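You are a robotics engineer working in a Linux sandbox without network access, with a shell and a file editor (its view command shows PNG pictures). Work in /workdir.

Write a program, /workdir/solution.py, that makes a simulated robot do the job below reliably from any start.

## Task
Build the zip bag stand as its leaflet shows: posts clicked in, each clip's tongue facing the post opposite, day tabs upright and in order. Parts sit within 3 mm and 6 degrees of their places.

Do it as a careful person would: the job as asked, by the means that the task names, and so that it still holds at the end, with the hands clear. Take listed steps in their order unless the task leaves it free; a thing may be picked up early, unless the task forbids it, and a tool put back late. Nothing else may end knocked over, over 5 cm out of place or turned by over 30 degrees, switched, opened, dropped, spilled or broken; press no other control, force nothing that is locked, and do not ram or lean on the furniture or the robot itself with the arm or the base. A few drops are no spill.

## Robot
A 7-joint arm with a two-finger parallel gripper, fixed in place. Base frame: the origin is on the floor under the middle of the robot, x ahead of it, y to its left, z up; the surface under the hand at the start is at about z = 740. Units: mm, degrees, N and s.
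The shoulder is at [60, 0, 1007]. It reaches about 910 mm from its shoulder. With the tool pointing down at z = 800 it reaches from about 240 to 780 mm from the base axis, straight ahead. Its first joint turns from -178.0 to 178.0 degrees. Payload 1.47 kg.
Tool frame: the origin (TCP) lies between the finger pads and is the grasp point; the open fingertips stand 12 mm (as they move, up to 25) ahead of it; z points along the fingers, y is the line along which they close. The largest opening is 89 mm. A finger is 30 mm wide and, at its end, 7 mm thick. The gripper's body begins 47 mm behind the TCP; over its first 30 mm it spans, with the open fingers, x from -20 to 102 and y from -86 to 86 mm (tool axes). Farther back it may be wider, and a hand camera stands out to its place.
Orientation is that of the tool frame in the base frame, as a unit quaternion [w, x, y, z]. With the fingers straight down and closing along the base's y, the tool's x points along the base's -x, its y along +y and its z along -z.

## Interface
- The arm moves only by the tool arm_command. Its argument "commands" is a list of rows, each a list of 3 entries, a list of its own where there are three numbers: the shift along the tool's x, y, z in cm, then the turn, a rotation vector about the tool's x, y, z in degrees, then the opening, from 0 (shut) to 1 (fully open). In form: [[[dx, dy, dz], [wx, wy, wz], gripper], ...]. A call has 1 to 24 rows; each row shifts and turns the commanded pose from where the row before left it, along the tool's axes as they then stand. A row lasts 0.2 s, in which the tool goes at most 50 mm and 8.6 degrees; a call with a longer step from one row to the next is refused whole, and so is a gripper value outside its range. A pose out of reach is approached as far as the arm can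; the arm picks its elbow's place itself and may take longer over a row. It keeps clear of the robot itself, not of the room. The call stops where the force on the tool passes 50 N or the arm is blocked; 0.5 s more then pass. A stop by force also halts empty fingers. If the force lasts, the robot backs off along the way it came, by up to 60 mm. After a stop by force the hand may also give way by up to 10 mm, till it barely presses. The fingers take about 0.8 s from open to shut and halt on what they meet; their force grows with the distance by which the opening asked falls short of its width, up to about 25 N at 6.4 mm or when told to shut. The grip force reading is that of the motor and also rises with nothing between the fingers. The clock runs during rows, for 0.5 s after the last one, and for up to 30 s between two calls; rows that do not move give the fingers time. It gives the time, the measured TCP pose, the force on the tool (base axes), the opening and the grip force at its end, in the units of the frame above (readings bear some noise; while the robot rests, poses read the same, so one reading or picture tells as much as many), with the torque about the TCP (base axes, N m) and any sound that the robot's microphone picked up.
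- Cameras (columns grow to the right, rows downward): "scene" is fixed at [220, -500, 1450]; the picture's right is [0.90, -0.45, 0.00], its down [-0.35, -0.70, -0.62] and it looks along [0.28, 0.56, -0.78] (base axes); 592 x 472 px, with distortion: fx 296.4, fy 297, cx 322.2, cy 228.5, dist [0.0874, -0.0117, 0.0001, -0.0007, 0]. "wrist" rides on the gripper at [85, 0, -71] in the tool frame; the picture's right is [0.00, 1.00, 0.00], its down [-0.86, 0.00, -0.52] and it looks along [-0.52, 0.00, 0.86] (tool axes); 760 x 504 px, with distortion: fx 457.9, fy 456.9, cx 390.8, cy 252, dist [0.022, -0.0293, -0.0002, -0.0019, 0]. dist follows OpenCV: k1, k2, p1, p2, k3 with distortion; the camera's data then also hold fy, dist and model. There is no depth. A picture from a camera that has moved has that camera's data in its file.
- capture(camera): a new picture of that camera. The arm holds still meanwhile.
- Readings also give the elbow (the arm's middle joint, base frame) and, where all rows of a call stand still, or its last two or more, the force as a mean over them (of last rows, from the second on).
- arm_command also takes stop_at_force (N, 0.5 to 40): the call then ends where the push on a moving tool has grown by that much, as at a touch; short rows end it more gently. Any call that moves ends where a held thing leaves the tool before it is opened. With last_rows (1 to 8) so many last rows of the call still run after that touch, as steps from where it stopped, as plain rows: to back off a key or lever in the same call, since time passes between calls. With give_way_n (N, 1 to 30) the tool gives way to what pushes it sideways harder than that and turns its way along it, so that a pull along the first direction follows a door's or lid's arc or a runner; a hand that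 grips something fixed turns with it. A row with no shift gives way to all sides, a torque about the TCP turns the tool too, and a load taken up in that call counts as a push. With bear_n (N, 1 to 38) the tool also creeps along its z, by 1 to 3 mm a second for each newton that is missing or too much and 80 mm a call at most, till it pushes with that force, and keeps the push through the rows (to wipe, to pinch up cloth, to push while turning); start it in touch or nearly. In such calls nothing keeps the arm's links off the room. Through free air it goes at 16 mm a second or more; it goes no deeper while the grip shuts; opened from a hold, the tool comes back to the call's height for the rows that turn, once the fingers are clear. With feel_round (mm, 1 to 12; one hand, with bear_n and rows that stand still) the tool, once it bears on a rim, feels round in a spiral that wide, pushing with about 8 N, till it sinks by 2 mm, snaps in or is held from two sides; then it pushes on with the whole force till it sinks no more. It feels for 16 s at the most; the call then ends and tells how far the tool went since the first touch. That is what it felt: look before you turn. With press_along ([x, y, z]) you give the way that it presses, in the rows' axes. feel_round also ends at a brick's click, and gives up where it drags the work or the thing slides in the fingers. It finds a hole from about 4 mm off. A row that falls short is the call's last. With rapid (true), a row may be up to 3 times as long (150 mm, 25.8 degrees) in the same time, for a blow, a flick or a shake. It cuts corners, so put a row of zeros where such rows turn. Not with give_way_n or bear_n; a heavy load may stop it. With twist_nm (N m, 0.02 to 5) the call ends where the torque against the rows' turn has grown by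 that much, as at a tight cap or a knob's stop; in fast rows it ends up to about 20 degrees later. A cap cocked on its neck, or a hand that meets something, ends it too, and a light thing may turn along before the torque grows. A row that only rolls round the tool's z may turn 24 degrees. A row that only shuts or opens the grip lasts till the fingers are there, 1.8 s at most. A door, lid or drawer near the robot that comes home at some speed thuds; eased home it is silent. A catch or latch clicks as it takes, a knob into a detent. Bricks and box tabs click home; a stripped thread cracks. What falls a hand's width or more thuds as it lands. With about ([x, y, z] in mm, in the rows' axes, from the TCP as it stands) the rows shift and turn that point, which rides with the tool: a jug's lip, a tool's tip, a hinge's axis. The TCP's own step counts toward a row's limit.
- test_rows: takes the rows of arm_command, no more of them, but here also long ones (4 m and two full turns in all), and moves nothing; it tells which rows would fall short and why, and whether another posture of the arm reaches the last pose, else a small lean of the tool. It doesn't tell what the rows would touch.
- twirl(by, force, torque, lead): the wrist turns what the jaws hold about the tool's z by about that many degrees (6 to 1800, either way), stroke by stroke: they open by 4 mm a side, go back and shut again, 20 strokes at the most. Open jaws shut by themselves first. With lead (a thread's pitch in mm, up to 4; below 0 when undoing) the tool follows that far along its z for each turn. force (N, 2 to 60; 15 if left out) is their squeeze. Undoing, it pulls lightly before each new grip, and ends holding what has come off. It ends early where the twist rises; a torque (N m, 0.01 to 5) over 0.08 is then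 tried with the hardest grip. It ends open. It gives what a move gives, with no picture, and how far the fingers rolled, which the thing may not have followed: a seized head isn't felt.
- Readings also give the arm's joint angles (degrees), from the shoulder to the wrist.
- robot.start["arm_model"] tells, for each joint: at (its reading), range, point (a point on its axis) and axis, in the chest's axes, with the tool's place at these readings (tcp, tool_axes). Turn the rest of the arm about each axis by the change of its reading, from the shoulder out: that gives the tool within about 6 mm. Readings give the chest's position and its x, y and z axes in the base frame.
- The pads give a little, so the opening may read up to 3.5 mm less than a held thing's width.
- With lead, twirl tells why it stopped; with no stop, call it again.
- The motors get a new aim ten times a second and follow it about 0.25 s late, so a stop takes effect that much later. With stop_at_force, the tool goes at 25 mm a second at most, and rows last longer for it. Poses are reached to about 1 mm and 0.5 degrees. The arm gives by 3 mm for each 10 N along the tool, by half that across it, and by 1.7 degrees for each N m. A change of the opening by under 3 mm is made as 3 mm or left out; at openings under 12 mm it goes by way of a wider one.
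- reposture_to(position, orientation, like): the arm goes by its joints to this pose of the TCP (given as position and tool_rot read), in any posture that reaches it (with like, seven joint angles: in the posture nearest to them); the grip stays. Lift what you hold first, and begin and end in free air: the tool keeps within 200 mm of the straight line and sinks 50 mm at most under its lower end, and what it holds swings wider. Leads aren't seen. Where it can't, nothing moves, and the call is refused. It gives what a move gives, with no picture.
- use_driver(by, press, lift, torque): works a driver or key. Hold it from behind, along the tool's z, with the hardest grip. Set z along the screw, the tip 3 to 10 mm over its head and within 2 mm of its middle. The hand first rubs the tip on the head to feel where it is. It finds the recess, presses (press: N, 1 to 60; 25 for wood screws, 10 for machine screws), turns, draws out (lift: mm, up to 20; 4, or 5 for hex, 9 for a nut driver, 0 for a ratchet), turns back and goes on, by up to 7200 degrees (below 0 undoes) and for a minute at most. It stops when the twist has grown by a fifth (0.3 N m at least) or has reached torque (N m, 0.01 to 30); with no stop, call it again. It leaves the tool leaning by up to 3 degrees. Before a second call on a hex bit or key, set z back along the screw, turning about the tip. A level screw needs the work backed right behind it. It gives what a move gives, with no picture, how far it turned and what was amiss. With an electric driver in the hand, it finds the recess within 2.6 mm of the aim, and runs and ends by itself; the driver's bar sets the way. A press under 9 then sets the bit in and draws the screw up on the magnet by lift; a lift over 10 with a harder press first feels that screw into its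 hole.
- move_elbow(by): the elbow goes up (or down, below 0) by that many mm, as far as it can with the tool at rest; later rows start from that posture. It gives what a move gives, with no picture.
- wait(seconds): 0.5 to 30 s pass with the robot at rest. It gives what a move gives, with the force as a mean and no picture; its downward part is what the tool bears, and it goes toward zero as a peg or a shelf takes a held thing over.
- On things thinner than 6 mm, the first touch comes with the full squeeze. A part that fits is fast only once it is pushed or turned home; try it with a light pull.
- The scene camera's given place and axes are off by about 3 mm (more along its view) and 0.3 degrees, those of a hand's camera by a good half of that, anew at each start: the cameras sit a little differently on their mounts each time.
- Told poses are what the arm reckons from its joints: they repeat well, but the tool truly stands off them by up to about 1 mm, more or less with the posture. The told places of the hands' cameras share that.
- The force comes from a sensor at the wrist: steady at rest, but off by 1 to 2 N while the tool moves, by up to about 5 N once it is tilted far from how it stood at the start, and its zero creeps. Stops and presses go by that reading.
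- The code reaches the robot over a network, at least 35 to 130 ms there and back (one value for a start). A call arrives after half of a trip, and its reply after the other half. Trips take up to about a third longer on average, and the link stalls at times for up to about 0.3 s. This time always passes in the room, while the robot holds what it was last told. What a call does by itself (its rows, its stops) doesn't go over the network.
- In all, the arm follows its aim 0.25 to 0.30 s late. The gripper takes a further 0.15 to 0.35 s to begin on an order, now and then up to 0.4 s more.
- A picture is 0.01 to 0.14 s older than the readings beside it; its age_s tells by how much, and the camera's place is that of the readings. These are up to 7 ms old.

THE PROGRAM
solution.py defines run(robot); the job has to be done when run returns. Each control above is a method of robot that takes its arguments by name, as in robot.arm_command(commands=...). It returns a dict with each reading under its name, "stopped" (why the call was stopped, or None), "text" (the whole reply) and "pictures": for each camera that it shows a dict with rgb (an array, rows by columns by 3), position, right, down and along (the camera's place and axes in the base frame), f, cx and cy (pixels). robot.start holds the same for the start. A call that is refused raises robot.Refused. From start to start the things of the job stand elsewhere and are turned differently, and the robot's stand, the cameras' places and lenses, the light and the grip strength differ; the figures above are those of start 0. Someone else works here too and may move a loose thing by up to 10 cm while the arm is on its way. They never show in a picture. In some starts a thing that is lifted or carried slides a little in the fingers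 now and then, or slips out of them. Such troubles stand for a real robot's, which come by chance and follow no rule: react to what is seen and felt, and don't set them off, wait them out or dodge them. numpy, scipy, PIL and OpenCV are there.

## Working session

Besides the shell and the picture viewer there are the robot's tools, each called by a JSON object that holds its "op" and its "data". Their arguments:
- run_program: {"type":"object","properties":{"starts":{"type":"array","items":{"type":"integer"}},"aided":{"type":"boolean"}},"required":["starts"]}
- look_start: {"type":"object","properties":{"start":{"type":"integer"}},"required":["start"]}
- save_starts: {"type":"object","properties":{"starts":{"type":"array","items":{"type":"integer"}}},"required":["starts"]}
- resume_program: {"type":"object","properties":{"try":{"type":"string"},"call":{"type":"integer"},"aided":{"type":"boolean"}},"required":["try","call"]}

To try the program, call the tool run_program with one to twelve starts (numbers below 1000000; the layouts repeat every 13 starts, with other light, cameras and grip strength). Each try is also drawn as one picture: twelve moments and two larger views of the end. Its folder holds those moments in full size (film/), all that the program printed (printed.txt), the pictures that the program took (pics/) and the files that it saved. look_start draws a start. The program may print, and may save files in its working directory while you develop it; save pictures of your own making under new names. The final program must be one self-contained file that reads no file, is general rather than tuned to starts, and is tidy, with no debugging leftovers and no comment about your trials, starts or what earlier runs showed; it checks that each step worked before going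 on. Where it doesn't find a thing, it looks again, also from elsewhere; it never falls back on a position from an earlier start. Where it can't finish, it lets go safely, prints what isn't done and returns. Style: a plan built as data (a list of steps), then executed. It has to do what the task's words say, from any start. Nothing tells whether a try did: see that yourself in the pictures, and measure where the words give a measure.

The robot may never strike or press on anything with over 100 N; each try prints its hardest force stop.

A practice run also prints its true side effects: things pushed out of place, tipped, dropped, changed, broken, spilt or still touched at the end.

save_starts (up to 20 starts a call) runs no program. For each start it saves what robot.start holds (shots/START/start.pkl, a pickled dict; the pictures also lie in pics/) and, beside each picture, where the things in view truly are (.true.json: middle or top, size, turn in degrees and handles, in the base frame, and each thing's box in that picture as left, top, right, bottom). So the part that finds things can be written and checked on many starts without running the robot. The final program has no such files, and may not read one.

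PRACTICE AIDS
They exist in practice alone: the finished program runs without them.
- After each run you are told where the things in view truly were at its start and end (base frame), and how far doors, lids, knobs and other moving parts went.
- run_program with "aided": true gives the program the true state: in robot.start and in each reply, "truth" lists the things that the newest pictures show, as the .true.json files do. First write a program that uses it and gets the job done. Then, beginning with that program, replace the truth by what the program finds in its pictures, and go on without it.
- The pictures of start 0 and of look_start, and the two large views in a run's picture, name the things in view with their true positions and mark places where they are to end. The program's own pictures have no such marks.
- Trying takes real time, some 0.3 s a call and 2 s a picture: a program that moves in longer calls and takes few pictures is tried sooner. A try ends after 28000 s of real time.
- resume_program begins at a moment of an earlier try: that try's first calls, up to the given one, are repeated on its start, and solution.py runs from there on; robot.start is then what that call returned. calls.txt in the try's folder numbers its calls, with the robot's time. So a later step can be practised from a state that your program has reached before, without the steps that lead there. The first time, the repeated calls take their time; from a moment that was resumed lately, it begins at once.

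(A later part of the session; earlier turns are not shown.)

```bash
cd /workdir; cat src/40_world* src/60_grasp*
```

```text
# ---------------------------------------------------------------- what is known of the table

KIT = {BASE: 1, RACK: 1, RAIL: 2, POST: 6, CLIP: 6, MON: 1, TUE: 1, WED: 1, HOLDER: 1}
USUAL_RESTS = {POST: [(0, 0), (1, 0), (1, 8), (2, 0)], MON: [(0, 6)], TUE: [(0, 6)], WED: [(0, 6)]}
WORKSPACE = np.array([[200.0, -800.0], [1100.0, 700.0]])
ROBOT_COLUMN = np.array([(60 + 95 * np.cos(a), 95 * np.sin(a), z) for a, z in grid(np.arange(0, 6.2, 0.2), range(740, 1080, 20))])


class Thing:
    """One of the kit's things. Once it is built in, seat is its pose in the base's frame."""

    def __init__(self, shape, pose):
        self.shape, self.pose, self.seat = shape, pose, None
        self.failed_grasps = []

    @property
    def place(self):
        return self.pose[:3, 3]

    @property
    def solids(self):
        return placed(self.pose, self.shape.solids)


class Assembly:
    """The base with the parts that are built in, as one shape to fit."""

    def __init__(self, parts):
        members = [(BASE, SAME)] + [(part.shape, part.seat) for part in parts]
        for name, carry in (("solids", placed), ("edges", placed), ("tangents", turned), ("sides", turned)):
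            setattr(self, name, np.vstack([carry(seat, getattr(shape, name)) for shape, seat in members]))
        self.marked = np.concatenate([shape.marked for shape, _ in members])


class Obstacles:
    """Points to keep clear of, above a floor."""

    def __init__(self, points, floor):
        self.tree, self.floor = cKDTree(points, balanced_tree=False, compact_nodes=False), floor

    def gap(self, centres, radii, enough):
        """The least gap between each set of spheres and the points, up to the gap that is enough."""
        gaps = np.full(centres.shape[:-1], float(enough))
        for radius in np.unique(radii):
            some = radii == radius
            gaps[..., some] = self.tree.query(centres[..., some, :], distance_upper_bound=radius + enough)[0] - radius
        return gaps.min(-1, initial=enough)

    def room(self, centres, radii, enough):
        """The same, with the floor counted in."""
        return np.minimum(self.gap(centres, radii, enough), (centres[..., 2] - radii).min(-1) - self.floor)


def within(points, area):
    return ((points[..., :2] >= area[0]) & (points[..., :2] <= area[1])).all(-1)


def views_of(pose, views, count=8):
    framing = [view for view in views if view.frames(pose[:3, 3], 15)]
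    return sorted(framing, key=lambda view: np.linalg.norm(view.eye - pose[:3, 3]))[:count]


def overlap(shape, pose, thing):
    """The share of a shape's surface that would lie within another thing."""
    return (outside(placed(inverse(thing.pose) @ pose, shape.skin[::5]), thing.shape.solids) < 0.7).mean()


class World:
    """The kit's things, the edges of all other things, and the walls."""

    def __init__(self):
        self.things, self.clutter, self.walls = [], np.zeros((0, 3)), np.zeros((0, 3))
        self.floor = TABLE + 160

    def all(self, shape):
        return [thing for thing in self.things if thing.shape is shape]

    @property
    def base(self):
        return self.all(BASE)[0]

    @property
    def built(self):
        return [thing for thing in self.things if thing.seat is not None]

    def loose(self, shape):
        return [thing for thing in self.all(shape) if thing.seat is None]

    def move_base(self, pose):
        self.base.pose = pose
        for part in self.built:
            part.pose = pose @ part.seat

    def solids(self, near, without=()):
        """The blocks of the things that might hide a pose from the camera."""
        return np.vstack([NO_SOLIDS] + [thing.solids for thing in self.things if thing not in without
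                                        and np.linalg.norm(thing.place - near[:3, 3]) < thing.shape.radius + 170])

    def obstacles(self, without=()):
        skins = [placed(thing.pose, thing.shape.skin) for thing in self.things if thing not in without]
        tops = np.unique(np.round(self.clutter / [4, 4, 12]), axis=0) * [4, 4, 12]
        beneath = np.unique(np.vstack([tops - depth * Z for depth in range(12, 300, 12)]), axis=0)
        return Obstacles(np.vstack([ROBOT_COLUMN, self.walls, self.clutter, beneath[beneath[:, 2] > TABLE], *skins]), self.floor)

    def map_walls(self, views):
        """Fences the table off where the green wall or the unseen begins, and wider at the height of sills."""
        sheet = Sheet(views, TABLE, WORKSPACE, step=5)
        greenness = (sheet.rgb[..., 1] - sheet.rgb[..., ::2].max(2)) / (sheet.rgb.mean(2) + 5)
        green = ndimage.binary_opening(greenness > np.median(greenness[sheet.weight > 0]) + 0.13, np.ones((3, 3)))
        patches, count = ndimage.label(green)
        wall = green & (np.bincount(patches.ravel(), minlength=count + 1)[patches] > 300)
        regions, _ = ndimage.label((sheet.weight > 0) & ~wall)
        table = ndimage.binary_fill_holes(regions == np.bincount(regions[regions > 0]).argmax())
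        inset = ndimage.distance_transform_edt(table | (np.arange(table.shape[1]) < 24) & table[:, 24:25]) * sheet.step
        fence = []
        for distance, heights in ((0, range(740, 980, 20)), (40, range(980, 1400, 20))):
            rows, columns = np.nonzero((inset > distance) & (inset <= distance + sheet.step))
            fence += [np.c_[sheet.low + np.c_[columns, rows][::2] * sheet.step, np.full(len(rows), height)[::2]] for height in heights]
        self.walls = np.vstack(fence)

    def recognise(self, shape, pose, views, without=(), spread=RESTING, loyalty=0.0):
        """Fits a shape near a pose, each way round that it might lie; the other ways must be better by the loyalty.

        The match's support is zero where the colours deny it.
        """
        views, others = views_of(pose, views), self.solids(pose, without)
        height = np.ptp(placed(pose, shape.corners)[:, 2])
        best = Match(pose, 0.0)
        for index, double in enumerate(shape.doubles):
            if abs(np.ptp(placed(pose @ double, shape.corners)[:, 2]) - height) < 4:
                match = fit(shape, pose @ double, views, others, spread)
                if match.support < 0.3 and index == 0:
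                    break
                tipped = shape is CLIP and abs((pose @ double)[2, 2] - pose[2, 2]) > 0.5
                merit = match.support - loyalty * bool(index) - 0.1 * tipped
                if merit > max(0.4, best.support):
                    share, dimness = colouring(shape, match.pose, views, others)
                    merit -= 2 * np.nan_to_num(np.clip(dimness - 0.8, 0, 0.2))
                    if share > (0.3 if shape.tint in HUES else 0.6) and merit > best.support:
                        best = Match(match.pose, merit)
        return best

    def admit(self, shape, poses, views):
        """Takes in the best of the poses that the views confirm, till the kit's number is reached."""
        matches = [self.recognise(shape, pose, views) for pose in poses]
        for match in sorted(matches, key=lambda match: -match.support):
            if match.support > (0.52 if shape.widths else 0.42) and len(self.all(shape)) < KIT[shape]:
                if all(overlap(shape, match.pose, thing) < 0.3 for thing in self.all(shape)):
                    self.things.append(Thing(shape, match.pose))

    def find_base(self, views, area):
        """Finds the base anew, with all that is built on it."""
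        poses = [thing.pose for thing in self.all(BASE)] + proposals(BASE, raised(SAME, TABLE), views, area, 4)
        assembly = Assembly(self.built)
        matches = [fit(assembly, pose @ turn, views_of(pose, views, 12), spread=LEVEL, reaches=(7, 4, 2.5, 2))
                   for pose in poses for turn in BASE.doubles]
        best = max(matches, key=lambda match: match.support, default=Match(SAME, 0))
        if best.support > 0.4:
            self.things += [] if self.all(BASE) else [Thing(BASE, best.pose)]
            self.move_base(best.pose)
        return best.support > 0.4

    def find_parts(self, views, area, carried=None):
        """Replaces the loose things known in an area by those that the views show."""
        earlier = [thing for thing in self.things if thing.seat is None and thing.shape is not BASE
                   and thing is not carried and within(thing.place, area)]
        self.things = [thing for thing in self.things if thing not in earlier]
        wider = np.clip(area + [[-100], [100]], *WORKSPACE)
        for shape, count in KIT.items():
            self.admit(shape, [thing.pose for thing in earlier if thing.shape is shape], views)
            for rest, height in USUAL_RESTS.get(shape, [(0, 0)]):
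                if len(self.all(shape)) < count:
                    taken = np.vstack([NO_SOLIDS] + [thing.solids for thing in self.all(shape) if thing is not carried])
                    self.admit(shape, proposals(shape, raised(shape.rests[rest], TABLE + height), views, wider, 2 * count + 4, taken), views)

    def find_clutter(self, views, area, carried=None):
        """Replaces the clutter known in an area by what the views show."""
        cloud = edge_cloud(views)
        cloud = cloud[within(cloud, area) & (cloud[:, 2] > TABLE + 8)]
        cloud = self.foreign(np.vstack([self.clutter[~within(self.clutter, area)], cloud]), carried)
        self.clutter = cloud[cKDTree(cloud).query_ball_point(cloud, 12, return_length=True) >= 14]
        self.floor = TABLE

    def foreign(self, points, carried=None):
        """The points that belong to none of the kit's things."""
        for thing in self.things:
            if thing is not carried and len(points):
                skin = placed(thing.pose, thing.shape.skin)
                distances, nearest = cKDTree(skin[:, :2]).query(points[:, :2], distance_upper_bound=7)
                points = points[(distances > 6) | ((points[:, 2] > skin[:, 2].max() + 9) & (thing.shape is not BASE))]
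        return points


# ---------------------------------------------------------------- grasps

HOVER, CLEARING = 70, 100
TILTS = np.arange(-75, 76, 15)
DEPTHS = (5, 7.5, 10, 14, 21, 34, 48)
MISFITS = sorted(itertools.product((0, -15, 15, -30, 30, -42, 42), (0, -7, 7, -14, 14)), key=lambda misfit: abs(misfit[0]) + 2 * abs(misfit[1]))
Grasp = namedtuple("Grasp", "thing pick hold goal width opening cost")


def holds(shape, pose, axis):
    """The tool's poses, in a part's frame, at which the pads hold the part across one of its axes.

    The part lies at the given pose. The middles of the pads' contacts and the holds' costs come with them.
    """
    width, closing = shape.widths[axis], np.eye(3)[axis]
    upward = np.abs(pose[2, :3]).argmax()
    down = -np.eye(3)[upward] * np.sign(pose[2, upward])
    level = frame(axes=np.array([np.cross(closing, down), closing, down]).T)
    solids, skin = placed(inverse(level), shape.solids), placed(inverse(level), shape.skin)
    face = grid(spaced(skin[:, 0].min(), skin[:, 0].max(), 1.5), [0], spaced(skin[:, 2].min(), skin[:, 2].max(), 1.5))
    face = face[(outside(face + (width / 2 - 0.3) * Y, solids) < 0) & (outside(face + (width / 2 + 0.3) * Y, solids) > 0)]
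    tilt, offset, depth = grid(TILTS, np.linspace(face[:, 0].min() - 8, face[:, 0].max() + 8, 17), DEPTHS).T

    def tool():
        height = face[:, 2].min() + depth - 15 * np.abs(np.sin(np.radians(tilt)))
        return frame(np.c_[offset, 0 * offset, height]) @ spin(Y, tilt) @ frame(-fingertip(width) * Z)

    lowest = placed(pose @ level @ tool(), fingers(width)[:2].reshape(-1, 3))[..., 2].min(1)
    depth = depth - np.maximum(0, max(TABLE, placed(pose, shape.corners)[:, 2].min()) + 1.5 - lowest) / abs(pose[2, upward])
    tilt, offset, depth = np.unique(np.round(np.c_[tilt, offset, depth], 2), axis=0).T
    tools = tool()

    def between_pads(points, margin):
        x, _, z = np.moveaxis(np.float32(placed(inverse(tools), points)), -1, 0)
        return (np.abs(x) < 15 + margin) & (z < fingertip(width) + margin) & (z > fingertip(width) - 36 - 4 * margin)

    touched = between_pads(face, 0)
    area = 1.5 ** 2 * touched.sum(1)
    contacts = touched @ face / np.maximum(1, touched.sum(1, keepdims=True))
    usable = (area > 70) & ~between_pads(skin[np.abs(skin[:, 1]) > width / 2 + 0.5], 3).any(1)
    lever = np.linalg.norm(contacts, axis=1) / (shape.radius + 15)
    costs = (130 / (area + 1)) ** 2 + 2 * lever ** 2 + (0.0 if axis == next(iter(shape.widths)) else 1.5)
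    tools, contacts, costs = level @ tools[usable], placed(level, contacts[usable]), costs[usable]
    tools, contacts, costs = np.vstack([tools, tools @ HALF_TURN]), np.vstack([contacts, contacts]), np.r_[costs, costs]
    costs += (62 / np.linalg.norm(((tools @ CAMERA)[:, :3, 3] - contacts)[:, :2], axis=1)) ** 4
    centres, radii = balls(hand(width)[8:])
    free = Obstacles(shape.skin, -np.inf).gap(placed(tools, centres), radii, 4) >= 4
    return tools[free], contacts[free], costs[free]


def lean(tools):
    """What it costs that the fingers do not point straight down."""
    return (np.degrees(np.arccos(np.clip(-tools[..., 2, 2], -1, 1))) / 55) ** 4


def crowding(tools, width, *obstacles):
    """What it costs that the hand has little room; infinite where it has none."""
    centres, radii = balls(hand(width))
    spheres = placed(tools, centres)
    room = np.min([some.gap(spheres[:, radii < 7], radii[radii < 7], 6) for some in obstacles], axis=0)
    room = np.minimum(room, obstacles[0].room(spheres[:, radii >= 7], radii[radii >= 7], 12) / 2)
    return np.where(room > 0.3, ((6 - room) / 3) ** 2, np.inf)


def way_up_is_free(tool, width, lift, obstacles):
    centres, radii = balls(hand(width))
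    return obstacles.gap(placed(raised(tool, np.arange(6.0, lift + 6, 6)), centres), radii, 1).min() > 0.2


def placings(tools, width, goals, obstacles, kinematics):
    """For the holds that can set a part at one of the goal poses: the hold's index, the goal and the cost."""
    hold, goal = np.int32(grid(range(len(tools)), range(len(goals))).reshape(-1, 2)).T
    puts = goals[goal] @ tools[hold]
    costs = np.where((puts[:, 2, 2] < -0.2) & kinematics.in_reach(raised(puts, CLEARING)), lean(puts), np.inf)
    costs[placed(puts, fingers(width)[:2].reshape(-1, 3))[..., 2].min(1, initial=np.inf) < TABLE + 1] = np.inf
    for opening in (width + 10, width):
        some = np.isfinite(costs)
        costs[some] += crowding(puts[some], opening, obstacles) / 2
    some = np.isfinite(costs)
    return hold[some], goals[goal[some]], costs[some]


def plan_grasp(thing, goals, world, arm, limit=40):
    """The cheapest grasp, under the limit, that takes a part from where it lies to one of the goal poses."""
    shape, pose, kinematics, best = thing.shape, thing.pose, arm.kinematics, None
    others, own = world.obstacles([thing]), Obstacles(placed(pose, shape.skin), TABLE)
    core = balls(shape.solids)
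    for axis, width in shape.widths.items():
        if abs(pose[2, axis]) > 0.5:
            continue
        tools, contacts, hold_costs = holds(shape, pose, axis)
        hold, goal, put_costs = placings(tools, width, goals, others, kinematics)
        tools, pivots, costs = tools[hold], frame(placed(pose, contacts[hold])), hold_costs[hold] + put_costs
        if shape in TABS and pose[2, 2] > 0.9:
            costs += 3 * (goal[:, :3, 1] @ pose[:3, 1] < 0)
        for (skew, roll), gap in itertools.product(MISFITS, (7, 3)):
            opening = width / np.cos(np.radians(skew)) + 36 * np.tan(np.radians(abs(skew))) + 14 * np.tan(np.radians(abs(roll))) + 2 * gap
            settled = pivots @ spin(Z, skew) @ spin(np.cross(pose[:3, axis], Z), roll) @ inverse(pivots) @ pose
            picks = settled @ tools
            tips = np.vstack([fingers(width)[:2], fingers(min(opening, WIDEST))[:2]]).reshape(-1, 3)
            rise = np.maximum(0, TABLE + 1.3 - placed(picks, tips)[..., 2].min(1, initial=np.inf))
            picks = raised(picks, rise)
            totals = costs + lean(picks) + rise / 3 + (abs(skew) / 15 + abs(roll) / 5 + 1.5 * bool(skew) + bool(roll))
            for tried in thing.failed_grasps:
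                distance, angle = apart(picks, tried)
                totals += 4 * ((distance < 15) & (angle < 20))
            some = np.nonzero((totals < limit) & (rise < 6) & (opening < WIDEST) & kinematics.in_reach(raised(picks, HOVER)))[0]
            if skew or roll:
                some = some[others.gap(placed(settled[some], core[0]), core[1], 1) > 0]
            totals[some] += crowding(picks[some], opening, others, own)
            some = some[totals[some] < limit]
            totals[some] += crowding(picks[some], width, others) / 4
            for index in some[np.argsort(totals[some])][:12]:
                put, total = goal[index] @ tools[index], totals[index]
                if total < limit and way_up_is_free(picks[index], opening, HOVER, others) and way_up_is_free(put, width + 10, CLEARING, others):
                    posture, strain = kinematics.column(picks[index], HOVER, others, arm.joints)
                    if total + strain < limit + 1:
                        total += strain + kinematics.column(put, CLEARING, others, posture)[1] - 2
                        if total < limit:
                            best = Grasp(thing, picks[index], inverse(settled[index]) @ picks[index], goal[index], width, opening, total)
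                            limit = total - 0.2
    return best
```

```bash
cd /workdir; cat src/30_vision*
```

```text
# ---------------------------------------------------------------- vision

HUES = {"green": (132, 38), "yellow": (52, 17), "red": (3, 18), "blue": (212, 22), "wood": (36, 17)}
RESTING = np.array([20, 20, 1, 0.4, 0.4, 10])
UPRIGHT = np.array([20, 20, 1, 0.2, 0.2, 10])
LEVEL = np.array([20, 20, 0.005, 0.002, 0.002, 10])
ERROR_SPREAD = np.array([0.035] * 7 + [1.5] * 3 + [0.2] * 3)
Match = namedtuple("Match", "pose support")


def tinted(rgb, tint):
    """Which colours are of the given tint; white and grey stand for all that have no strong hue."""
    hsv = cv2.cvtColor(np.float32(rgb).reshape(-1, 1, 3), cv2.COLOR_RGB2HSV).reshape(rgb.shape)
    if tint not in HUES:
        return hsv[..., 1] < 0.4
    hue, play = HUES[tint]
    return (np.abs((hsv[..., 0] - hue + 180) % 360 - 180) < play) & (hsv[..., 1] > 0.27)


def lookup(image, pixels, fill=0):
    """An image's values at a table of pixel positions."""
    return cv2.remap(image, np.float32(pixels), None, cv2.INTER_LINEAR, borderValue=(fill,) * 4)


class View:
    """A picture of the hand camera, freed of distortion."""

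    def __init__(self, picture, blockers, sway, errors):
        """blockers are the blocks that ride with the tool; sway is how the tool moves with each joint."""
        axes = Rotation.from_matrix(np.array([picture["right"], picture["down"], picture["along"]]).T).as_matrix()
        self.told, self.blockers, self.sway = frame(picture["position"], axes) @ inverse(CAMERA), blockers, sway
        self.correct(errors)
        self.lens = np.array([[picture["f"], 0, picture["cx"]], [0, picture.get("fy", picture["f"]), picture["cy"]], [0, 0, 1]])
        self.size = picture["rgb"].shape[1::-1]
        maps = cv2.initUndistortRectifyMap(self.lens, np.float64(picture.get("dist", [0] * 5)), None, self.lens, self.size, cv2.CV_32FC1)
        self.rgb = cv2.GaussianBlur(cv2.remap(picture["rgb"], *maps, cv2.INTER_CUBIC, borderMode=cv2.BORDER_REPLICATE), (0, 0), 0.7)
        self.grain = np.median(np.linalg.norm(np.diff(np.float32(self.rgb[::4]), axis=1), axis=2))
        self.clear = np.zeros(self.size[::-1], np.uint8)
        self.clear[5:-5, 5:-5] = 1
        for outline in self.project(placed(self.tool, blockers)):
            hull = cv2.convexHull(np.int32(np.clip(outline, -8000, 8000)))
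            cv2.polylines(cv2.fillConvexPoly(self.clear, hull, 0), [hull], True, 0, 30)
        self.edge_field = None

    def correct(self, errors):
        """Sets the tool's and the camera's poses from the errors of the seven joints and of the camera's mount."""
        self.tool = self.told @ twist(self.sway @ errors[:7])
        self.pose = self.tool @ CAMERA @ twist(errors[7:])

    @property
    def eye(self):
        return self.pose[:3, 3]

    @property
    def matrix(self):
        return self.lens @ inverse(self.pose)[:3]

    def project(self, points):
        pixels = (points - self.eye) @ self.pose[:3, :3] @ self.lens.T
        return pixels[..., :2] / np.maximum(pixels[..., 2:], 1)

    def rays(self, pixels):
        return np.c_[pixels, np.ones(len(pixels))] @ inverse(self.lens).T @ self.pose[:3, :3].T

    def frames(self, points, border=6):
        pixels = self.project(points)
        return ((pixels > border) & (pixels < np.subtract(self.size, border))).all(-1)

    def shows(self, points, solids):
        """Which points lie in the picture and behind neither the blocks nor the fingers."""
        shown = self.frames(points)
        if shown.any():
            solids = np.vstack([solids, placed(self.tool, self.blockers)])
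            pixels, outlines = self.project(points[shown]), self.project(solids)
            across = ((outlines.max(1) > pixels.min(0)) & (outlines.min(1) < pixels.max(0))).all(1)
            shown[shown] = ~hidden(self.eye, points[shown], solids[across])
        return shown

    def edges(self):
        """The edge pixels, and for each the doubled heading of a level edge there, weighted by its strength."""
        slopes = np.stack([cv2.Sobel(self.rgb, cv2.CV_16S, *order) for order in ((1, 0), (0, 1))])
        floor = 8 * (1 + self.grain)
        rows, columns = np.nonzero(cv2.Canny(*slopes, floor, 1.6 * floor, L2gradient=True) & self.clear)
        slopes = np.float32(slopes[:, rows, columns])
        slopes = slopes[:, np.arange(len(rows)), np.linalg.norm(slopes, axis=0).argmax(1)].T
        pixels = np.c_[columns, rows]
        normals = np.c_[slopes, -dot(slopes, pixels)] @ self.lens @ self.pose[:3, :3].T
        doubled = 2 * np.arctan2(normals[:, 1], normals[:, 0])
        strength = np.minimum(1, np.linalg.norm(slopes, axis=1) / (2 * floor))
        return pixels, np.c_[np.cos(doubled), np.sin(doubled)] * strength[:, None]

    @property
    def field(self):
        """The edges' headings as a smooth image of bytes, with 128 for zero."""
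        if self.edge_field is None:
            pixels, headings = self.edges()
            field = np.zeros(self.size[::-1] + (2,), np.float32)
            field[pixels[:, 1], pixels[:, 0]] = headings
            field = 3.3 * cv2.GaussianBlur(field, (0, 0), 1.2)
            self.edge_field = np.uint8(128.5 + 127 * field / np.maximum(1, np.linalg.norm(field, axis=2, keepdims=True)))
        return self.edge_field

    def nearest_edges(self, pixels, tangents, reach):
        """For each pixel, the offset across its tangent to the best edge within reach, and that edge's weight."""
        steps = np.arange(-2 * round(reach) - 3, 2 * round(reach) + 4) / 2
        lines = pixels[:, None] + steps[:, None] * (tangents[:, None, ::-1] * [-1, 1])
        before, middle, after = (np.float32(lookup(self.rgb, lines + shift * tangents[:, None])) for shift in (-1.5, 0, 1.5))
        profile = (before + middle + after) / 3
        across = np.linalg.norm(profile[:, 2:] - profile[:, :-2], axis=2)
        left, here, right = across[:, :-2], across[:, 1:-1], across[:, 2:]
        floor = 1.5 + self.grain
        peaks = (here >= left) & (here > right) & (here > floor) & (np.linalg.norm(after - before, axis=2)[:, 2:-2] < 1.3 * here)
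        merit = peaks * np.sqrt(np.minimum(here, 40)) * np.exp(-(steps[2:-2] / reach) ** 2)
        best = np.arange(len(pixels)), merit.argmax(1)
        nudge = (left - right)[best] / np.minimum((left - 2 * here + right)[best], -1e-6)
        return steps[2:-2][best[1]] + np.clip(nudge, -1, 1) / 4, peaks[best] * np.minimum(1, here[best] / (4 * floor))

    def compare(self, points, tangents, reach):
        """The offsets from edge points to the picture's edges, their weights and their slopes in space.

        They count in pixels, or in half millimetres where those are larger.
        """
        matrix, pixels = self.matrix, self.project(points)
        depths = points @ matrix[2, :3] + matrix[2, 3]
        slopes = (matrix[:2, :3] - pixels[:, :, None] * matrix[2, :3]) / depths[:, None, None]
        along = unit(dot(slopes, tangents[:, None]))
        offsets, weights = self.nearest_edges(pixels, along, max(2, reach * self.lens[0, 0] / np.median(depths)))
        slopes = along[:, :1] * slopes[:, 1] - along[:, 1:] * slopes[:, 0]
        grain = np.maximum(1, 0.5 * np.linalg.norm(slopes, axis=1))
        return offsets / grain, weights, slopes / grain[:, None]


def levers(slopes, points, pivot):
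    """How the offsets change as the points are shifted along a pivot's axes and turned about them."""
    return np.hstack([slopes @ pivot[:3, :3], np.radians(np.cross(points - pivot[:3, 3], slopes)) @ pivot[:3, :3]])


def robust_step(slopes, offsets, weights, softness, so_far, spread):
    """The least-squares step that discounts stray offsets and keeps the whole change within its spread."""
    step = np.zeros(len(spread))
    for _ in range(5):
        weighted = slopes.T * (weights / (1 + ((offsets - slopes @ step.astype(slopes.dtype)) / softness) ** 2))
        step = np.linalg.solve(weighted @ slopes + np.diag(2.0 / spread ** 2), weighted @ offsets - 2 * so_far / spread ** 2)
    return step


def sightings(shape, pose, views, others):
    """The views that show a shape, each with the indices of the edge samples shown and which of them must stand out."""
    seen, points, solids = [], placed(pose, shape.edges), np.vstack([placed(pose, shape.solids), others])
    for view in views:
        shown = np.nonzero(view.shows(points, solids))[0]
        facing = dot(shape.sides[shown], (placed(inverse(pose), view.eye[None]) - shape.edges[shown])[:, None]) > 0
        outline = shape.marked[shown] | (facing[:, 0] != facing[:, 1])
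        if outline.sum() >= 6:
            seen.append((view, shown, outline))
    return seen


def fit(shape, pose, views, others=NO_SOLIDS, spread=RESTING, axes=np.eye(3), reaches=(4, 2.5, 1.5, 1)):
    """Moves a pose till the shape's edges lie on the pictures' edges.

    spread is how far it is expected to shift along the axes and turn about them. The match's support
    is the share of the shape's outline that the pictures confirm, with its short edges counting for more.
    """
    change = np.zeros(6)
    for stage, reach in enumerate(reaches):
        if stage % 2 == 0:
            seen = sightings(shape, pose, views, others)
        if not seen:
            return Match(pose, 0.0)
        rows = []
        for view, shown, outline in seen:
            points = placed(pose, shape.edges[shown])
            offsets, weights, slopes = view.compare(points, turned(pose, shape.tangents[shown]), reach)
            rows.append((levers(slopes, points, frame(pose[:3, 3], axes)), offsets, weights, outline, shown))
        slopes, offsets, weights, outline, shown = (np.concatenate(column) for column in zip(*rows))
        step = robust_step(slopes, offsets, weights * np.where(outline, 1, 0.5), 0.45 * reach, change, spread)
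        pose, change = moved(pose, step, axes), change + step
    hits = (np.abs(offsets - slopes @ step) < 1.2) & (weights > 0)
    direction = np.abs(shape.tangents[shown]).argmax(1)
    counts, confirmed = np.bincount(direction, outline), np.bincount(direction, outline & hits)
    return Match(pose, np.average(confirmed / (counts + 1), weights=np.sqrt(counts)))


def calibrate(things, views, errors, reaches):
    """Adjusts the things' poses and the errors of the joints and the camera's mount till all views agree."""
    spread = np.concatenate([ERROR_SPREAD] + [LEVEL if thing.shape is BASE else RESTING for thing in things])
    change = np.r_[errors, np.zeros(6 * len(things))]
    for stage, reach in enumerate(reaches):
        if stage % 2 == 0:
            seen = [sightings(thing.shape, thing.pose, views, NO_SOLIDS) for thing in things]
        rows = []
        for index, thing in enumerate(things):
            for view, shown, outline in seen[index]:
                some = shown[outline][::3]
                points = placed(thing.pose, thing.shape.edges[some])
                offsets, weights, slopes = view.compare(points, turned(thing.pose, thing.shape.tangents[some]), reach)
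                block = np.zeros((len(points), len(spread)), np.float32)
                block[:, :13] = -np.hstack([levers(slopes, points, view.tool) @ view.sway, levers(slopes, points, view.pose)])
                block[:, 13 + 6 * index:19 + 6 * index] = levers(slopes, points, frame(thing.place))
                rows.append((block, np.float32(offsets), np.float32(weights)))
        step = robust_step(*(np.concatenate(column) for column in zip(*rows)), 0.45 * reach, change, spread)
        change = change + step
        for thing, motion in zip(things, step[13:].reshape(-1, 6)):
            thing.pose = moved(thing.pose, motion)
        for view in views:
            view.correct(change[:13])
    return change[:13]


def colouring(shape, pose, views, others=NO_SOLIDS):
    """The share of the shape's plain faces that show its tint, and how bright its dark faces are beside them."""
    points, normals = placed(pose, shape.patches), turned(pose, shape.patch_normals)
    plain, dimness = [np.zeros(1)], []
    for view in views:
        shown = dot(normals, unit(view.eye - points)) > 0.3
        shown[shown] = view.shows(points[shown], np.vstack([placed(pose, shape.solids), others]))
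        if shown.any():
            rgb, dark = lookup(view.rgb, view.project(points[shown])[None])[0], shape.patch_dark[shown]
            plain.append(tinted(rgb, shape.tint)[~dark])
            if dark.sum() > 2 and (~dark).sum() > 2:
                dimness.append(rgb[dark].max(1).mean() / (1 + np.median(rgb[~dark].max(1))))
    return np.concatenate(plain).mean(), np.median(dimness) if dimness else np.nan


class Sheet:
    """The views laid flat on a level plane and averaged, so that only edges at that height stay sharp."""

    def __init__(self, views, height, area, step=1.5):
        low, high = area
        self.low, self.step = low, step
        size = np.int32((high - low) / step) + 1
        total = np.zeros((size[1], size[0], 6), np.float32)
        for view in views:
            reach = 0.85 * (view.eye[2] - height)
            first = np.clip(np.int32((view.eye[:2] - reach - low) / step), 0, size)
            last = np.clip(np.int32((view.eye[:2] + reach - low) / step), 0, size)
            if (last > first).all():
                corner = low + first * step
                warp = view.matrix @ [[step, 0, corner[0]], [0, step, corner[1]], [0, 0, height], [0, 0, 1]]
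                field, rgb, clear = (cv2.warpPerspective(image, warp, tuple(map(int, last - first)), flags=cv2.INTER_LINEAR | cv2.WARP_INVERSE_MAP)
                                     for image in (view.field, view.rgb, view.clear))
                x, y = (np.float32(corner[k] + step * np.arange(last[k] - first[k]) - view.eye[k]) / reach for k in (0, 1))
                weight = clear * np.maximum(0, 1 - x ** 2 - y[:, None] ** 2, dtype=np.float32)
                total[first[1]:last[1], first[0]:last[0]] += np.dstack([np.float32(field) / 127 - 128 / 127, rgb, clear]) * weight[..., None]
        self.weight = total[..., 5]
        self.field, self.rgb = total[..., :2] / (total[..., 5:] + 0.8), total[..., 2:5] / (total[..., 5:] + 1e-6)

    def at(self, image, points):
        cells = np.clip(np.int32((points[..., :2] - self.low) / self.step + 0.5), 0, np.subtract(image.shape[1::-1], 1))
        return image[cells[..., 1], cells[..., 0]]


def proposals(shape, rest, views, area, count, taken=NO_SOLIDS):
    """Likely poses of a shape that lies as in the rest pose, in an area and outside the taken blocks; the best first."""
    points, tangents = placed(rest, shape.edges), turned(rest, shape.tangents)
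    upper = (turned(rest, shape.sides)[..., 2].max(1) > 0.9) & (points[:, 2] > points[:, 2].max() - 6.5)
    points, tangents = points[upper], tangents[upper]
    headings = np.arctan2(tangents[:, 1], tangents[:, 0]) + np.pi / 2
    sheet = Sheet(views, np.median(points[:, 2]), area)
    field = cv2.GaussianBlur(sheet.field, (0, 0), 0.8)
    strength = np.linalg.norm(field, axis=2)
    patches = placed(rest, shape.patches)[(turned(rest, shape.patch_normals)[:, 2] > 0.9) & ~shape.patch_dark]
    patches = patches[np.linspace(0, len(patches) - 1, 9).astype(int)]
    coloured = cv2.dilate(np.uint8(tinted(sheet.rgb, shape.tint)), np.ones((9, 9)))
    rows, columns = np.nonzero((strength > 0.2) & (cv2.dilate(coloured, np.ones((7, 7))) > 0))
    spots = np.c_[sheet.low + np.c_[columns, rows] * sheet.step, np.zeros(len(rows))]
    across = np.arctan2(field[rows, columns, 1], field[rows, columns, 0]) / 2

    def best(poses, samples, kept):
        some = np.linspace(0, len(points) - 1, samples).astype(int)
        doubled = 2 * (headings[some] + np.arctan2(poses[:, 1, 0], poses[:, 0, 0])[:, None])
        scores = dot(sheet.at(field, placed(poses, points[some])), np.stack([np.cos(doubled), np.sin(doubled)], -1)).mean(1)
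        order = np.argsort(-scores)[:kept]
        return poses[order[scores[order] > 0.1]]

    likely = []
    for anchor, flip in itertools.product(np.linspace(0, len(points) - 1, 4).astype(int), (0, 180)):
        poses = frame(spots, rotation(Z, np.degrees(across - headings[anchor]) + flip)) @ frame(-points[anchor] * [1, 1, 0])
        likely.append(best(poses[sheet.at(coloured, placed(poses, patches)).mean(1) > 0.5], 12, 600))
    poses = best(np.vstack(likely), 100, 4000)
    poses, chosen = poses @ rest, []
    poses = poses[outside(poses[:, :3, 3], taken) > 5]
    while len(poses) and len(chosen) < count:
        chosen.append(poses[0])
        poses = poses[apart(poses, poses[0])[0] > np.clip(shape.radius / 4, 12, 20)]
    return chosen


def edge_cloud(views):
    """The points in space at which several views agree on an edge."""
    found = []
    for index, view in enumerate(views):
        others = sorted((other for other in views if np.linalg.norm(other.eye - view.eye) > 40),
                        key=lambda other: np.linalg.norm(other.eye - view.eye))[:11]
        pixels, headings = view.edges()
        some = np.random.default_rng(index).permutation(len(pixels))[:4500]
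        rays, headings = view.rays(pixels[some]), np.float32(unit(headings[some]))
        steep = rays[:, 2] < -0.5
        rays, headings = rays[steep] / -rays[steep, 2:], headings[steep]
        if len(others) < 3 or not len(rays):
            continue
        nearness = np.linspace(1, 2.1, 130, dtype=np.float32) / np.float32(view.eye[2] - TABLE + 6)
        agreement, witnesses = np.zeros((2, len(rays), len(nearness)), np.float32)
        for other in others:
            start, way = np.float32(other.matrix @ np.r_[view.eye, 1]), np.float32(rays @ other.matrix[:, :3].T)
            u, v, w = (way[:, k, None] + start[k] * nearness for k in range(3))
            spots = np.dstack([u / w, v / w])
            bearing = 2 * np.arctan2(*(other.eye - view.eye)[1::-1])
            crosswise = np.float32(np.sqrt(0.51 + 0.49 * headings @ [[np.cos(bearing)], [np.sin(bearing)]]))
            field, weight = np.float32(lookup(other.field, spots, 128)) - 128, lookup(other.clear, spots) * crosswise
            agreement += weight * np.clip((field[..., 0] * headings[:, :1] + field[..., 1] * headings[:, 1:]) / 100, 0, 1)
            witnesses += weight
        score = agreement / (witnesses + 1)
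        best = score.argmax(1)
        rival = np.where(np.abs(np.arange(len(nearness)) - best[:, None]) > 5, score, 0).max(1)
        sure = (score.max(1) > 0.6) & (score.max(1) - rival > 0.14)
        found.append(np.c_[view.eye + rays[sure] / nearness[best[sure], None], np.full(sure.sum(), index)])
    points = np.vstack(found + [np.zeros((0, 4))])
    distances, neighbours = cKDTree(points[:, :3]).query(points[:, :3], 8, distance_upper_bound=4)
    seconded = (np.isfinite(distances) & (np.r_[points[:, 3], 0][neighbours] != points[:, 3:])).sum(1) >= 2
    return points[seconded, :3]
```

```bash
cd /workdir; cat dev/x_log.py dev/lib.py dev/rep.py dev/show.sh dev/pics.py dev/t14.py dev/build.py; ls runs; nproc; free -m
```

```text
import pickle,time,json,functools,resource,traceback
np.set_printoptions(suppress=True,linewidth=200,precision=1)
_LOG=open('log.txt','a'); _S=dict(depth=0,t=0.0,n=0,pic=0,truth=[])
def log(*a): print('%6.1f c%-4d'%(_S['t'],_S['n']),'  '*_S['depth'],*a,file=_LOG,flush=True)
def _p(T): return '%s r%s'%(T[:3,3].round(1),Rotation.from_matrix(T[:3,:3]).as_rotvec(degrees=True).round(1))
def _d(A,B):
    return 'd%s r%s'%((B[:3,3]-A[:3,3]).round(2).tolist(),Rotation.from_matrix(B[:3,:3]@A[:3,:3].T).as_rotvec(degrees=True).round(1).tolist())
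def _wrap(cls,name,pre=None,post=None):
    f=getattr(cls,name)
    @functools.wraps(f)
    def g(self,*a,**k):
        st=pre(self,*a,**k) if pre else None
        if isinstance(st,str): log(name,st)
        _S['depth']+=1
        try: r=f(self,*a,**k)
        except Setback as e:
            if not getattr(e,'logged',0): log('!!',name,'SETBACK',e); e.logged=1
            raise
        finally: _S['depth']-=1
        if post:
            s=post(self,r,st,*a,**k)
            if s: log(name,'->',s)
        return r
    setattr(cls,name,g)
def _save(b,name):
    w=b.world; th=w.things
    pickle.dump(dict(things=[(t.shape.name,t.pose,t.seat) for t in th],clutter=w.clutter,walls=w.walls,errors=b.arm.errors,done={k:th.index(v) for k,v in b.done.items() if v in th},n=_S['n'],joints=b.arm.joints),open(name,'wb'))
_tilt=lambda T:np.degrees(np.arccos(np.clip(-T[2,2],-1,1)))
def _do(b,s):
    _save(b,'w_%s.pkl'%s.what.replace(' ','_')); return '======== '+s.what+' cpu %.0f rss %d'%(time.process_time(),resource.getrusage(0).ru_maxrss/1e3)
_wrap(Builder,'do',_do)
_wrap(Builder,'survey',lambda b:'',lambda b,r,st:'%s err %s base %s'%({s.name:len(b.world.all(s)) for s in KIT if len(b.world.all(s))!=KIT[s]},np.round(b.arm.errors,2).tolist(),_p(b.world.base.pose)))
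_wrap(Builder,'choose',None,lambda b,r,st,s:'%s at %s cost %.1f tilt %.0f/%.0f open %.0f/%.0f'%('direct' if r[1] else 'RELAY',r[0].thing.place.round(),r[0].cost,_tilt(r[0].pick),_tilt(r[0].goal@r[0].hold),r[0].opening,r[0].width))
for _n in 'pick lift lay_down line_up seat press inspect recover withdraw release'.split():
    if hasattr(Builder,_n): _wrap(Builder,_n,lambda b,*a,**k:'')
_wrap(Builder,'rescan',lambda b,a,*r:str(a.round().tolist()),lambda b,r,st,*a:'%s'%({s.name:len(b.world.all(s)) for s in KIT if len(b.world.all(s))!=KIT[s]}))
_wrap(Builder,'measure_grip',lambda b,*a,**k:b.grip.copy(),lambda b,r,st,*a,**k:'pic %d sup %.2f '%(_S['pic'],_S.get('sup',0))+_d(st,b.grip))
_wrap(Builder,'locate_base',lambda b,*a,**k:b.world.base.pose.copy(),lambda b,r,st,*a,**k:'sup %.2f '%_S.get('sup',0)+_d(st,b.world.base.pose))
_wrap(Builder,'is_seated',None,lambda b,r,st,s,*a,**k:'%s %s %s'%(s.what,r,_S.get('rec')))
def _rec(w,r,st,shape,pose,views,*a,**k):
    _S['rec']='sup %.2f '%r.support+_d(pose,r.pose)
    if len(views)==1 and a and a[0] and a[0][0].seat is None: return 'pic %d %s '%(_S['pic'],shape.name)+_S['rec']
_wrap(World,'recognise',None,_rec)
_fit=fit
def fit(*a,**k):
    m=_fit(*a,**k); _S['sup']=m.support; return m
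def _gl(a,r,st,target,*s,**k):
    rd=a.reading
    if k or rd['stopped'] or r.strip('[]None'):
        return 'short %s F%s w%.1f %s %s %s'%((target[:3,3]-a.pose[:3,3]).round(1),np.array(rd['wrist_force']),a.width,k,'STOP '+str(rd['stopped'])[:50] if rd['stopped'] else '',r if r.strip('[]None') else '')
_wrap(Arm,'glide',None,_gl)
_wrap(Arm,'grip',None,lambda a,r,st,w:'%.1f: %.1f F%s'%(w,a.width,np.array(a.reading['wrist_force'])))
_wrap(Arm,'reach',None,lambda a,r,st,t,*s:None if r else 'FAILED '+_d(a.pose,t)+a.reading['text'][:200])
class _Proxy:
    def __init__(s,robot): s.r=robot; s.Refused=robot.Refused; s.start=robot.start
    def __getattr__(s,n):
        def f(**k):
            _S['n']+=1
            try: o=getattr(s.r,n)(**k)
            except s.Refused as e:
                log('refused',n,np.round(k.get('like',0)),str(e)[:100]); raise
            _S['t']=o.get('time_s',_S['t']); _S['last']=o
            if o.get('pictures'): _S['pic']+=1
            if n=='capture':
                v=_S['b'].arm
                print(json.dumps(dict(pic=_S['pic'],joints=v.joints.tolist(),width=v.width,truth=o.get('truth'))),file=open('caps.jsonl','a'))
            if n!='arm_command' and (o.get('heard') or o.get('stopped')): log(n,o.get('heard'),o.get('stopped'))
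            return o
        return f
_init=Builder.__init__
def _binit(b,robot): _init(b,robot); _S['b']=b
Builder.__init__=_binit
_run=run
def run(robot):
    try: _run(_Proxy(robot))
    except Exception: log(traceback.format_exc()); raise
    finally: log('END cpu %.0f rss %d'%(time.process_time(),resource.getrusage(0).ru_maxrss/1e3)); _save(_S['b'],'w_end.pkl')
_wrap(Arm,'feel_round',lambda a,*r:a.pose.copy(),lambda a,r,st,*k:_d(st,a.pose)+' F%s '%np.array(a.reading['wrist_force'])+str(a.reading['stopped'])+' '+str(a.reading.get('heard'))+' | '+a.reading['text'].split('\n')[0][:200])

_print=print
def print(*a,**k):
    if k or 'one' in str(a[0])[:8] or 'built' in str(a[0]): _print(str(a[0])[:60],*a[1:],**k) if not k else _print(*a,**k)
import sys,glob,json,pickle,time,os
os.environ.setdefault('OMP_NUM_THREADS','1'); os.environ.setdefault('OPENBLAS_NUM_THREADS','1')
sys.path.insert(0,'/workdir/dev')
for _f in sorted(glob.glob('/workdir/src/*.py')): exec(compile(open(_f).read(),_f,'exec'))
from util import grid as tile, zoom
np.set_printoptions(suppress=True,linewidth=170,precision=2)
BY={0:-150,1:-50,2:-250,3:-250,4:-150,5:-250,6:-150,7:-50,8:-150,9:-150,10:-150,11:-100,12:-50}
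MOUNTS_=json.load(open('/workdir/dev/mounts.json'))
def runname(i): return '004_start0' if i==0 else f'005_start{i}'
def loadpic(f):
    p=json.load(open(f[:-4]+'.json')); p['rgb']=cv2.imread(f)[...,::-1].copy(); return p
def runviews(i,cal=True):
    m=twist(np.array(MOUNTS_[str(i)])) if cal else SAME
    return [View(loadpic(f),88.8,m) for f in sorted(glob.glob(f'/workdir/runs/{runname(i)}/pics/*_wrist.png'))[1:]]
def truthof(i): return json.load(open(f'/workdir/runs/{runname(i)}/truth.json'))
def wire(im,view,solids,col=(0,0,255)):
    for c in solids:
        uv=view.project(c)
        for f in FACES: cv2.polylines(im,[np.int32(uv[f]*16)],True,col,1,cv2.LINE_AA,4)
    return im
def dots(im,view,shape,pose,others=NO_SOLIDS,col=(0,0,255)):
    s,o=visible_edges(shape,pose,view,others)
    for u,k in zip(view.project(placed(pose,shape.edges[s])),o): cv2.circle(im,tuple(np.int32(u*16)),12,col if k else (255,255,0),-1,cv2.LINE_AA,4)
    return im
def bgr(v): return v.rgb[...,::-1].copy()
def yawof(T): return np.degrees(np.arctan2(T[1,0],T[0,0]))
SHAPES={s.name:s for s in KIT}
TRUE={'post':'white post','rail':'grey rail','clip':'green bag clip','MON tab':'yellow day','TUE tab':'red day','WED tab':'blue day'}
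def loadworld(run):
    d=pickle.load(open(f'/workdir/runs/{run}/world.pkl','rb')); w=World(); w.things=[Thing(SHAPES[n],p) for n,p in d['things']]
    w.clutter,w.walls,w.floor=d['clutter'],d['walls'],TABLE; return w,d
def drawworld(w,s=0.8,extra=()):
    im=np.full((int(900*s),int(1400*s),3),255,np.uint8)
    uv=lambda p:np.int32(np.stack([(650-p[...,1])*s,(1100-p[...,0])*s],-1))
    def pts(p,c):
        u=uv(p); ok=(u>=0).all(1)&(u<[im.shape[1],im.shape[0]]).all(1); im[u[ok,1],u[ok,0]]=c[ok] if np.ndim(c)>1 else c
    pts(w.walls,(0,160,0))
    c=w.clutter[np.argsort(w.clutter[:,2])]
    if len(c):
        col=cv2.applyColorMap(np.uint8(np.clip((c[:,2]-740)*2,0,255))[None],cv2.COLORMAP_JET)[0]
        for d in ([0,0,0],[1.3,0,0],[0,1.3,0],[1.3,1.3,0]): pts(c+d,col)
    for t in w.things:
        for b in t.solids: cv2.polylines(im,[cv2.convexHull(uv(b))],True,(0,0,0) if t.shape in(BASE,RACK,HOLDER) else (200,0,200),1)
    for sol,col in extra:
        for b in sol: cv2.polylines(im,[cv2.convexHull(uv(b))],True,col,1)
    return im
def compare(w,TR):
    out=[]
    for t in w.things:
        if t.shape.name in TRUE:
            c=[x for x in TR if TRUE[t.shape.name] in x['name']]
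            x=min(c,key=lambda x:np.linalg.norm(t.place-x['centre']),default=None)
            if x is None or np.linalg.norm(t.place-x['centre'])>15: out.append(f'{t.shape.name} UNMATCHED {t.place.round()}'); continue
            e=t.place-x['centre']; dy=(yawof(t.pose)-x['yaw']+180)%360-180
            if not(t.shape is CLIP or (t.shape is POST and x['tilt']>45)): dy=(dy+90)%180-90
            if np.abs(e).max()>3 or abs(dy)>2 or abs(np.degrees(np.arccos(t.pose[2,2]))-x['tilt'])%177>3: out.append(f"{t.shape.name} at {x['centre']} err {e.round(1)} yaw {dy:.1f} tilt {np.degrees(np.arccos(t.pose[2,2])):.1f}/{x['tilt']}")
    for x in TR:
        if any(v in x['name'] for v in TRUE.values()) and min(np.linalg.norm(t.place-x['centre']) for t in w.things)>15: out.append(f"MISSED {x['name']} {x['centre']} tilt {x['tilt']}")
    return out
def startof(i): return pickle.load(open(f'/workdir/shots/{i}/start.pkl','rb'))
class FakeRobot:
    class Refused(Exception): pass
    def __init__(s,i): s.start=startof(i)
def surveyviews(run,K):
    V=[]; q=K.zero; ob=Obstacles(ROBOT_COLUMN,0)
    for f in sorted(glob.glob(f'/workdir/runs/{run}/pics/*_wrist.png'))[1:]:
        v=View(loadpic(f),fingers(0),np.zeros((6,7)),np.zeros(13)); p=K.column(v.told,0,ob,q)[0]; q=q if p is None else p; v.sway=K.sway(q); V.append(v)
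    return V
def saveworld(i,b): pickle.dump(dict(things=[(t.shape.name,t.pose) for t in b.world.things],clutter=b.world.clutter,walls=b.world.walls,errors=b.arm.errors),open(f'/workdir/tmp/world{i}.pkl','wb'))
def offworld(i):
    d=pickle.load(open(f'/workdir/tmp/world{i}.pkl','rb')); b=Builder(FakeRobot(i)); w=b.world; w.things=[Thing(SHAPES[n],p) for n,p in d['things']]
    w.clutter,w.walls,w.floor=d['clutter'],d['walls'],TABLE; b.arm.errors=d['errors']; return b
"""Short report of runs: python3 dev/rep.py 013"""
import sys,glob,re
for run in sorted(glob.glob(f'/workdir/runs/{sys.argv[1]}*'),key=lambda r:int(r.split('start')[1])):
    L=open(run+'/log.txt').read().split('\n'); step=''; out=[]; n=lambda k:sum(k in l for l in L)
    for l in L:
        m=re.search('======== (.*) cpu',l)
        if m: step=m.group(1)
        big=False
        m=re.search(r'measure_grip -> .* d\[(.*)\] r\[(.*)\]',l)
        if m: big=max(abs(float(x)) for x in m.group(1).split(','))>3.5 or abs(float(m.group(2).split(',')[1]))>6
        if big or any(k in l for k in ('SETBACK','left the tool','Traceback','Error','FAILED',' press ','False sup','INJECT','blocked','passed')) or ('rescan ->' in l and '{}' not in l) or ('survey ->' in l and '-> {}' not in l):
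            out.append('   '+step+': '+re.sub(' +',' ',l.strip())[:150].split(' ',1)[1])
    print(run.split('/')[-1],[re.sub(' +',' ',l) for l in L if 'END' in l],'relays',n('RELAY'),'feel_round',n('feel_round ->'),'refused',n('refused'),'snaps',n('snap'))
    print('\n'.join(out[:int(sys.argv[2]) if len(sys.argv)>2 else 14]+['   ... %d in all'%len(out)]*(len(out)>14)))
#!/bin/bash
# show.sh RUNDIRPREFIX from to  (call numbers)
awk -v a=$2 -v b=$3 '{n=substr($2,2)+0} n>=a && n<=b' /workdir/runs/$1/log.txt | sed -e 's/stopped in row//; s/the force on the tool changed.*by*//; s/.stop_at_force.: //; s/  */ /g' | cut -c1-${4:-140} | awk '{$1="";print}'
from lib import *
run=glob.glob(f'/workdir/runs/{sys.argv[1]}*')[0]
F=sorted(glob.glob(run+'/pics/*_wrist.png'),key=lambda f:int(os.path.basename(f).split('_')[0]))
ims=[]
for n in map(int,sys.argv[2:]):
    im=cv2.imread(F[n]); cv2.putText(im,str(n),(5,25),0,0.9,(0,0,255),2); ims.append(im)
c=2 if len(ims)<=4 else 3
ims+= [ims[0]*0]*(-len(ims)%c)
im=np.vstack([np.hstack(ims[k:k+c]) for k in range(0,len(ims),c)])
if c==3: im=cv2.resize(im,None,fx=0.68,fy=0.68,interpolation=cv2.INTER_AREA)
cv2.imwrite('/workdir/tmp/a.png',im)
from lib import *
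import resource
for i in map(int,sys.argv[1:]):
    b=offworld(i); w=b.world; t0=time.process_time(); out=[]
    for step in PLAN:
        t1=time.process_time()
        try:
            while True:
                g,direct=b.choose(step); tilt=lambda T:np.degrees(np.arccos(-T[2,2]))
                mis=apart(g.pick,g.thing.pose@g.hold)[1]
                if g.cost>3 or not direct or len(sys.argv)==2: out.append('   %s %s at %s cost %.1f tilt %.0f/%.0f open %.0f/%.0f misfit %.0f (%.1fs)'%(step.what,'' if direct else 'RELAY',g.thing.place[:2].round(),g.cost,tilt(g.pick),tilt(g.goal@g.hold),g.opening,g.width,mis,time.process_time()-t1))
                g.thing.pose=g.goal
                if direct: g.thing.seat=step.seat; break
        except Setback as e:
            out.append(f'   {step.what} FAIL {e} {[t.place.round() for t in w.loose(step.shape)]}')
            t=(w.loose(step.shape) or [None])[0]
            if t: t.seat=step.seat; w.move_base(w.base.pose)
    print(i,'cpu %.0f rss %d'%(time.process_time()-t0,resource.getrusage(0).ru_maxrss/1e3)); print('\n'.join(out),flush=True)
import sys,glob
s=''.join(open(f).read() for f in sorted(glob.glob('/workdir/src/*.py')))
for extra in sys.argv[1:]: s+='\n\n'+open(extra).read()
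open('/workdir/solution.py','w').write(s)
compile(s,'solution.py','exec'); print(len(s.splitlines()),'lines')
002_start0
003_start0
004_start0
005_start1
005_start10
005_start11
005_start12
005_start2
005_start3
005_start4
005_start5
005_start6
005_start7
005_start8
005_start9
006_start0
007_start0
008_start0
009_start0
009_start4
010_start1
010_start10
010_start11
010_start12
010_start2
010_start3
010_start4
010_start5
010_start6
010_start7
010_start8
010_start9
011_start0
012_start0
013_start1
013_start2
013_start4
013_start7
013_start8
013_start9
2
               total        used        free      shared  buff/cache   available
Mem:            3984         338        3333          13         541        3646
Swap:              0           0           0
```

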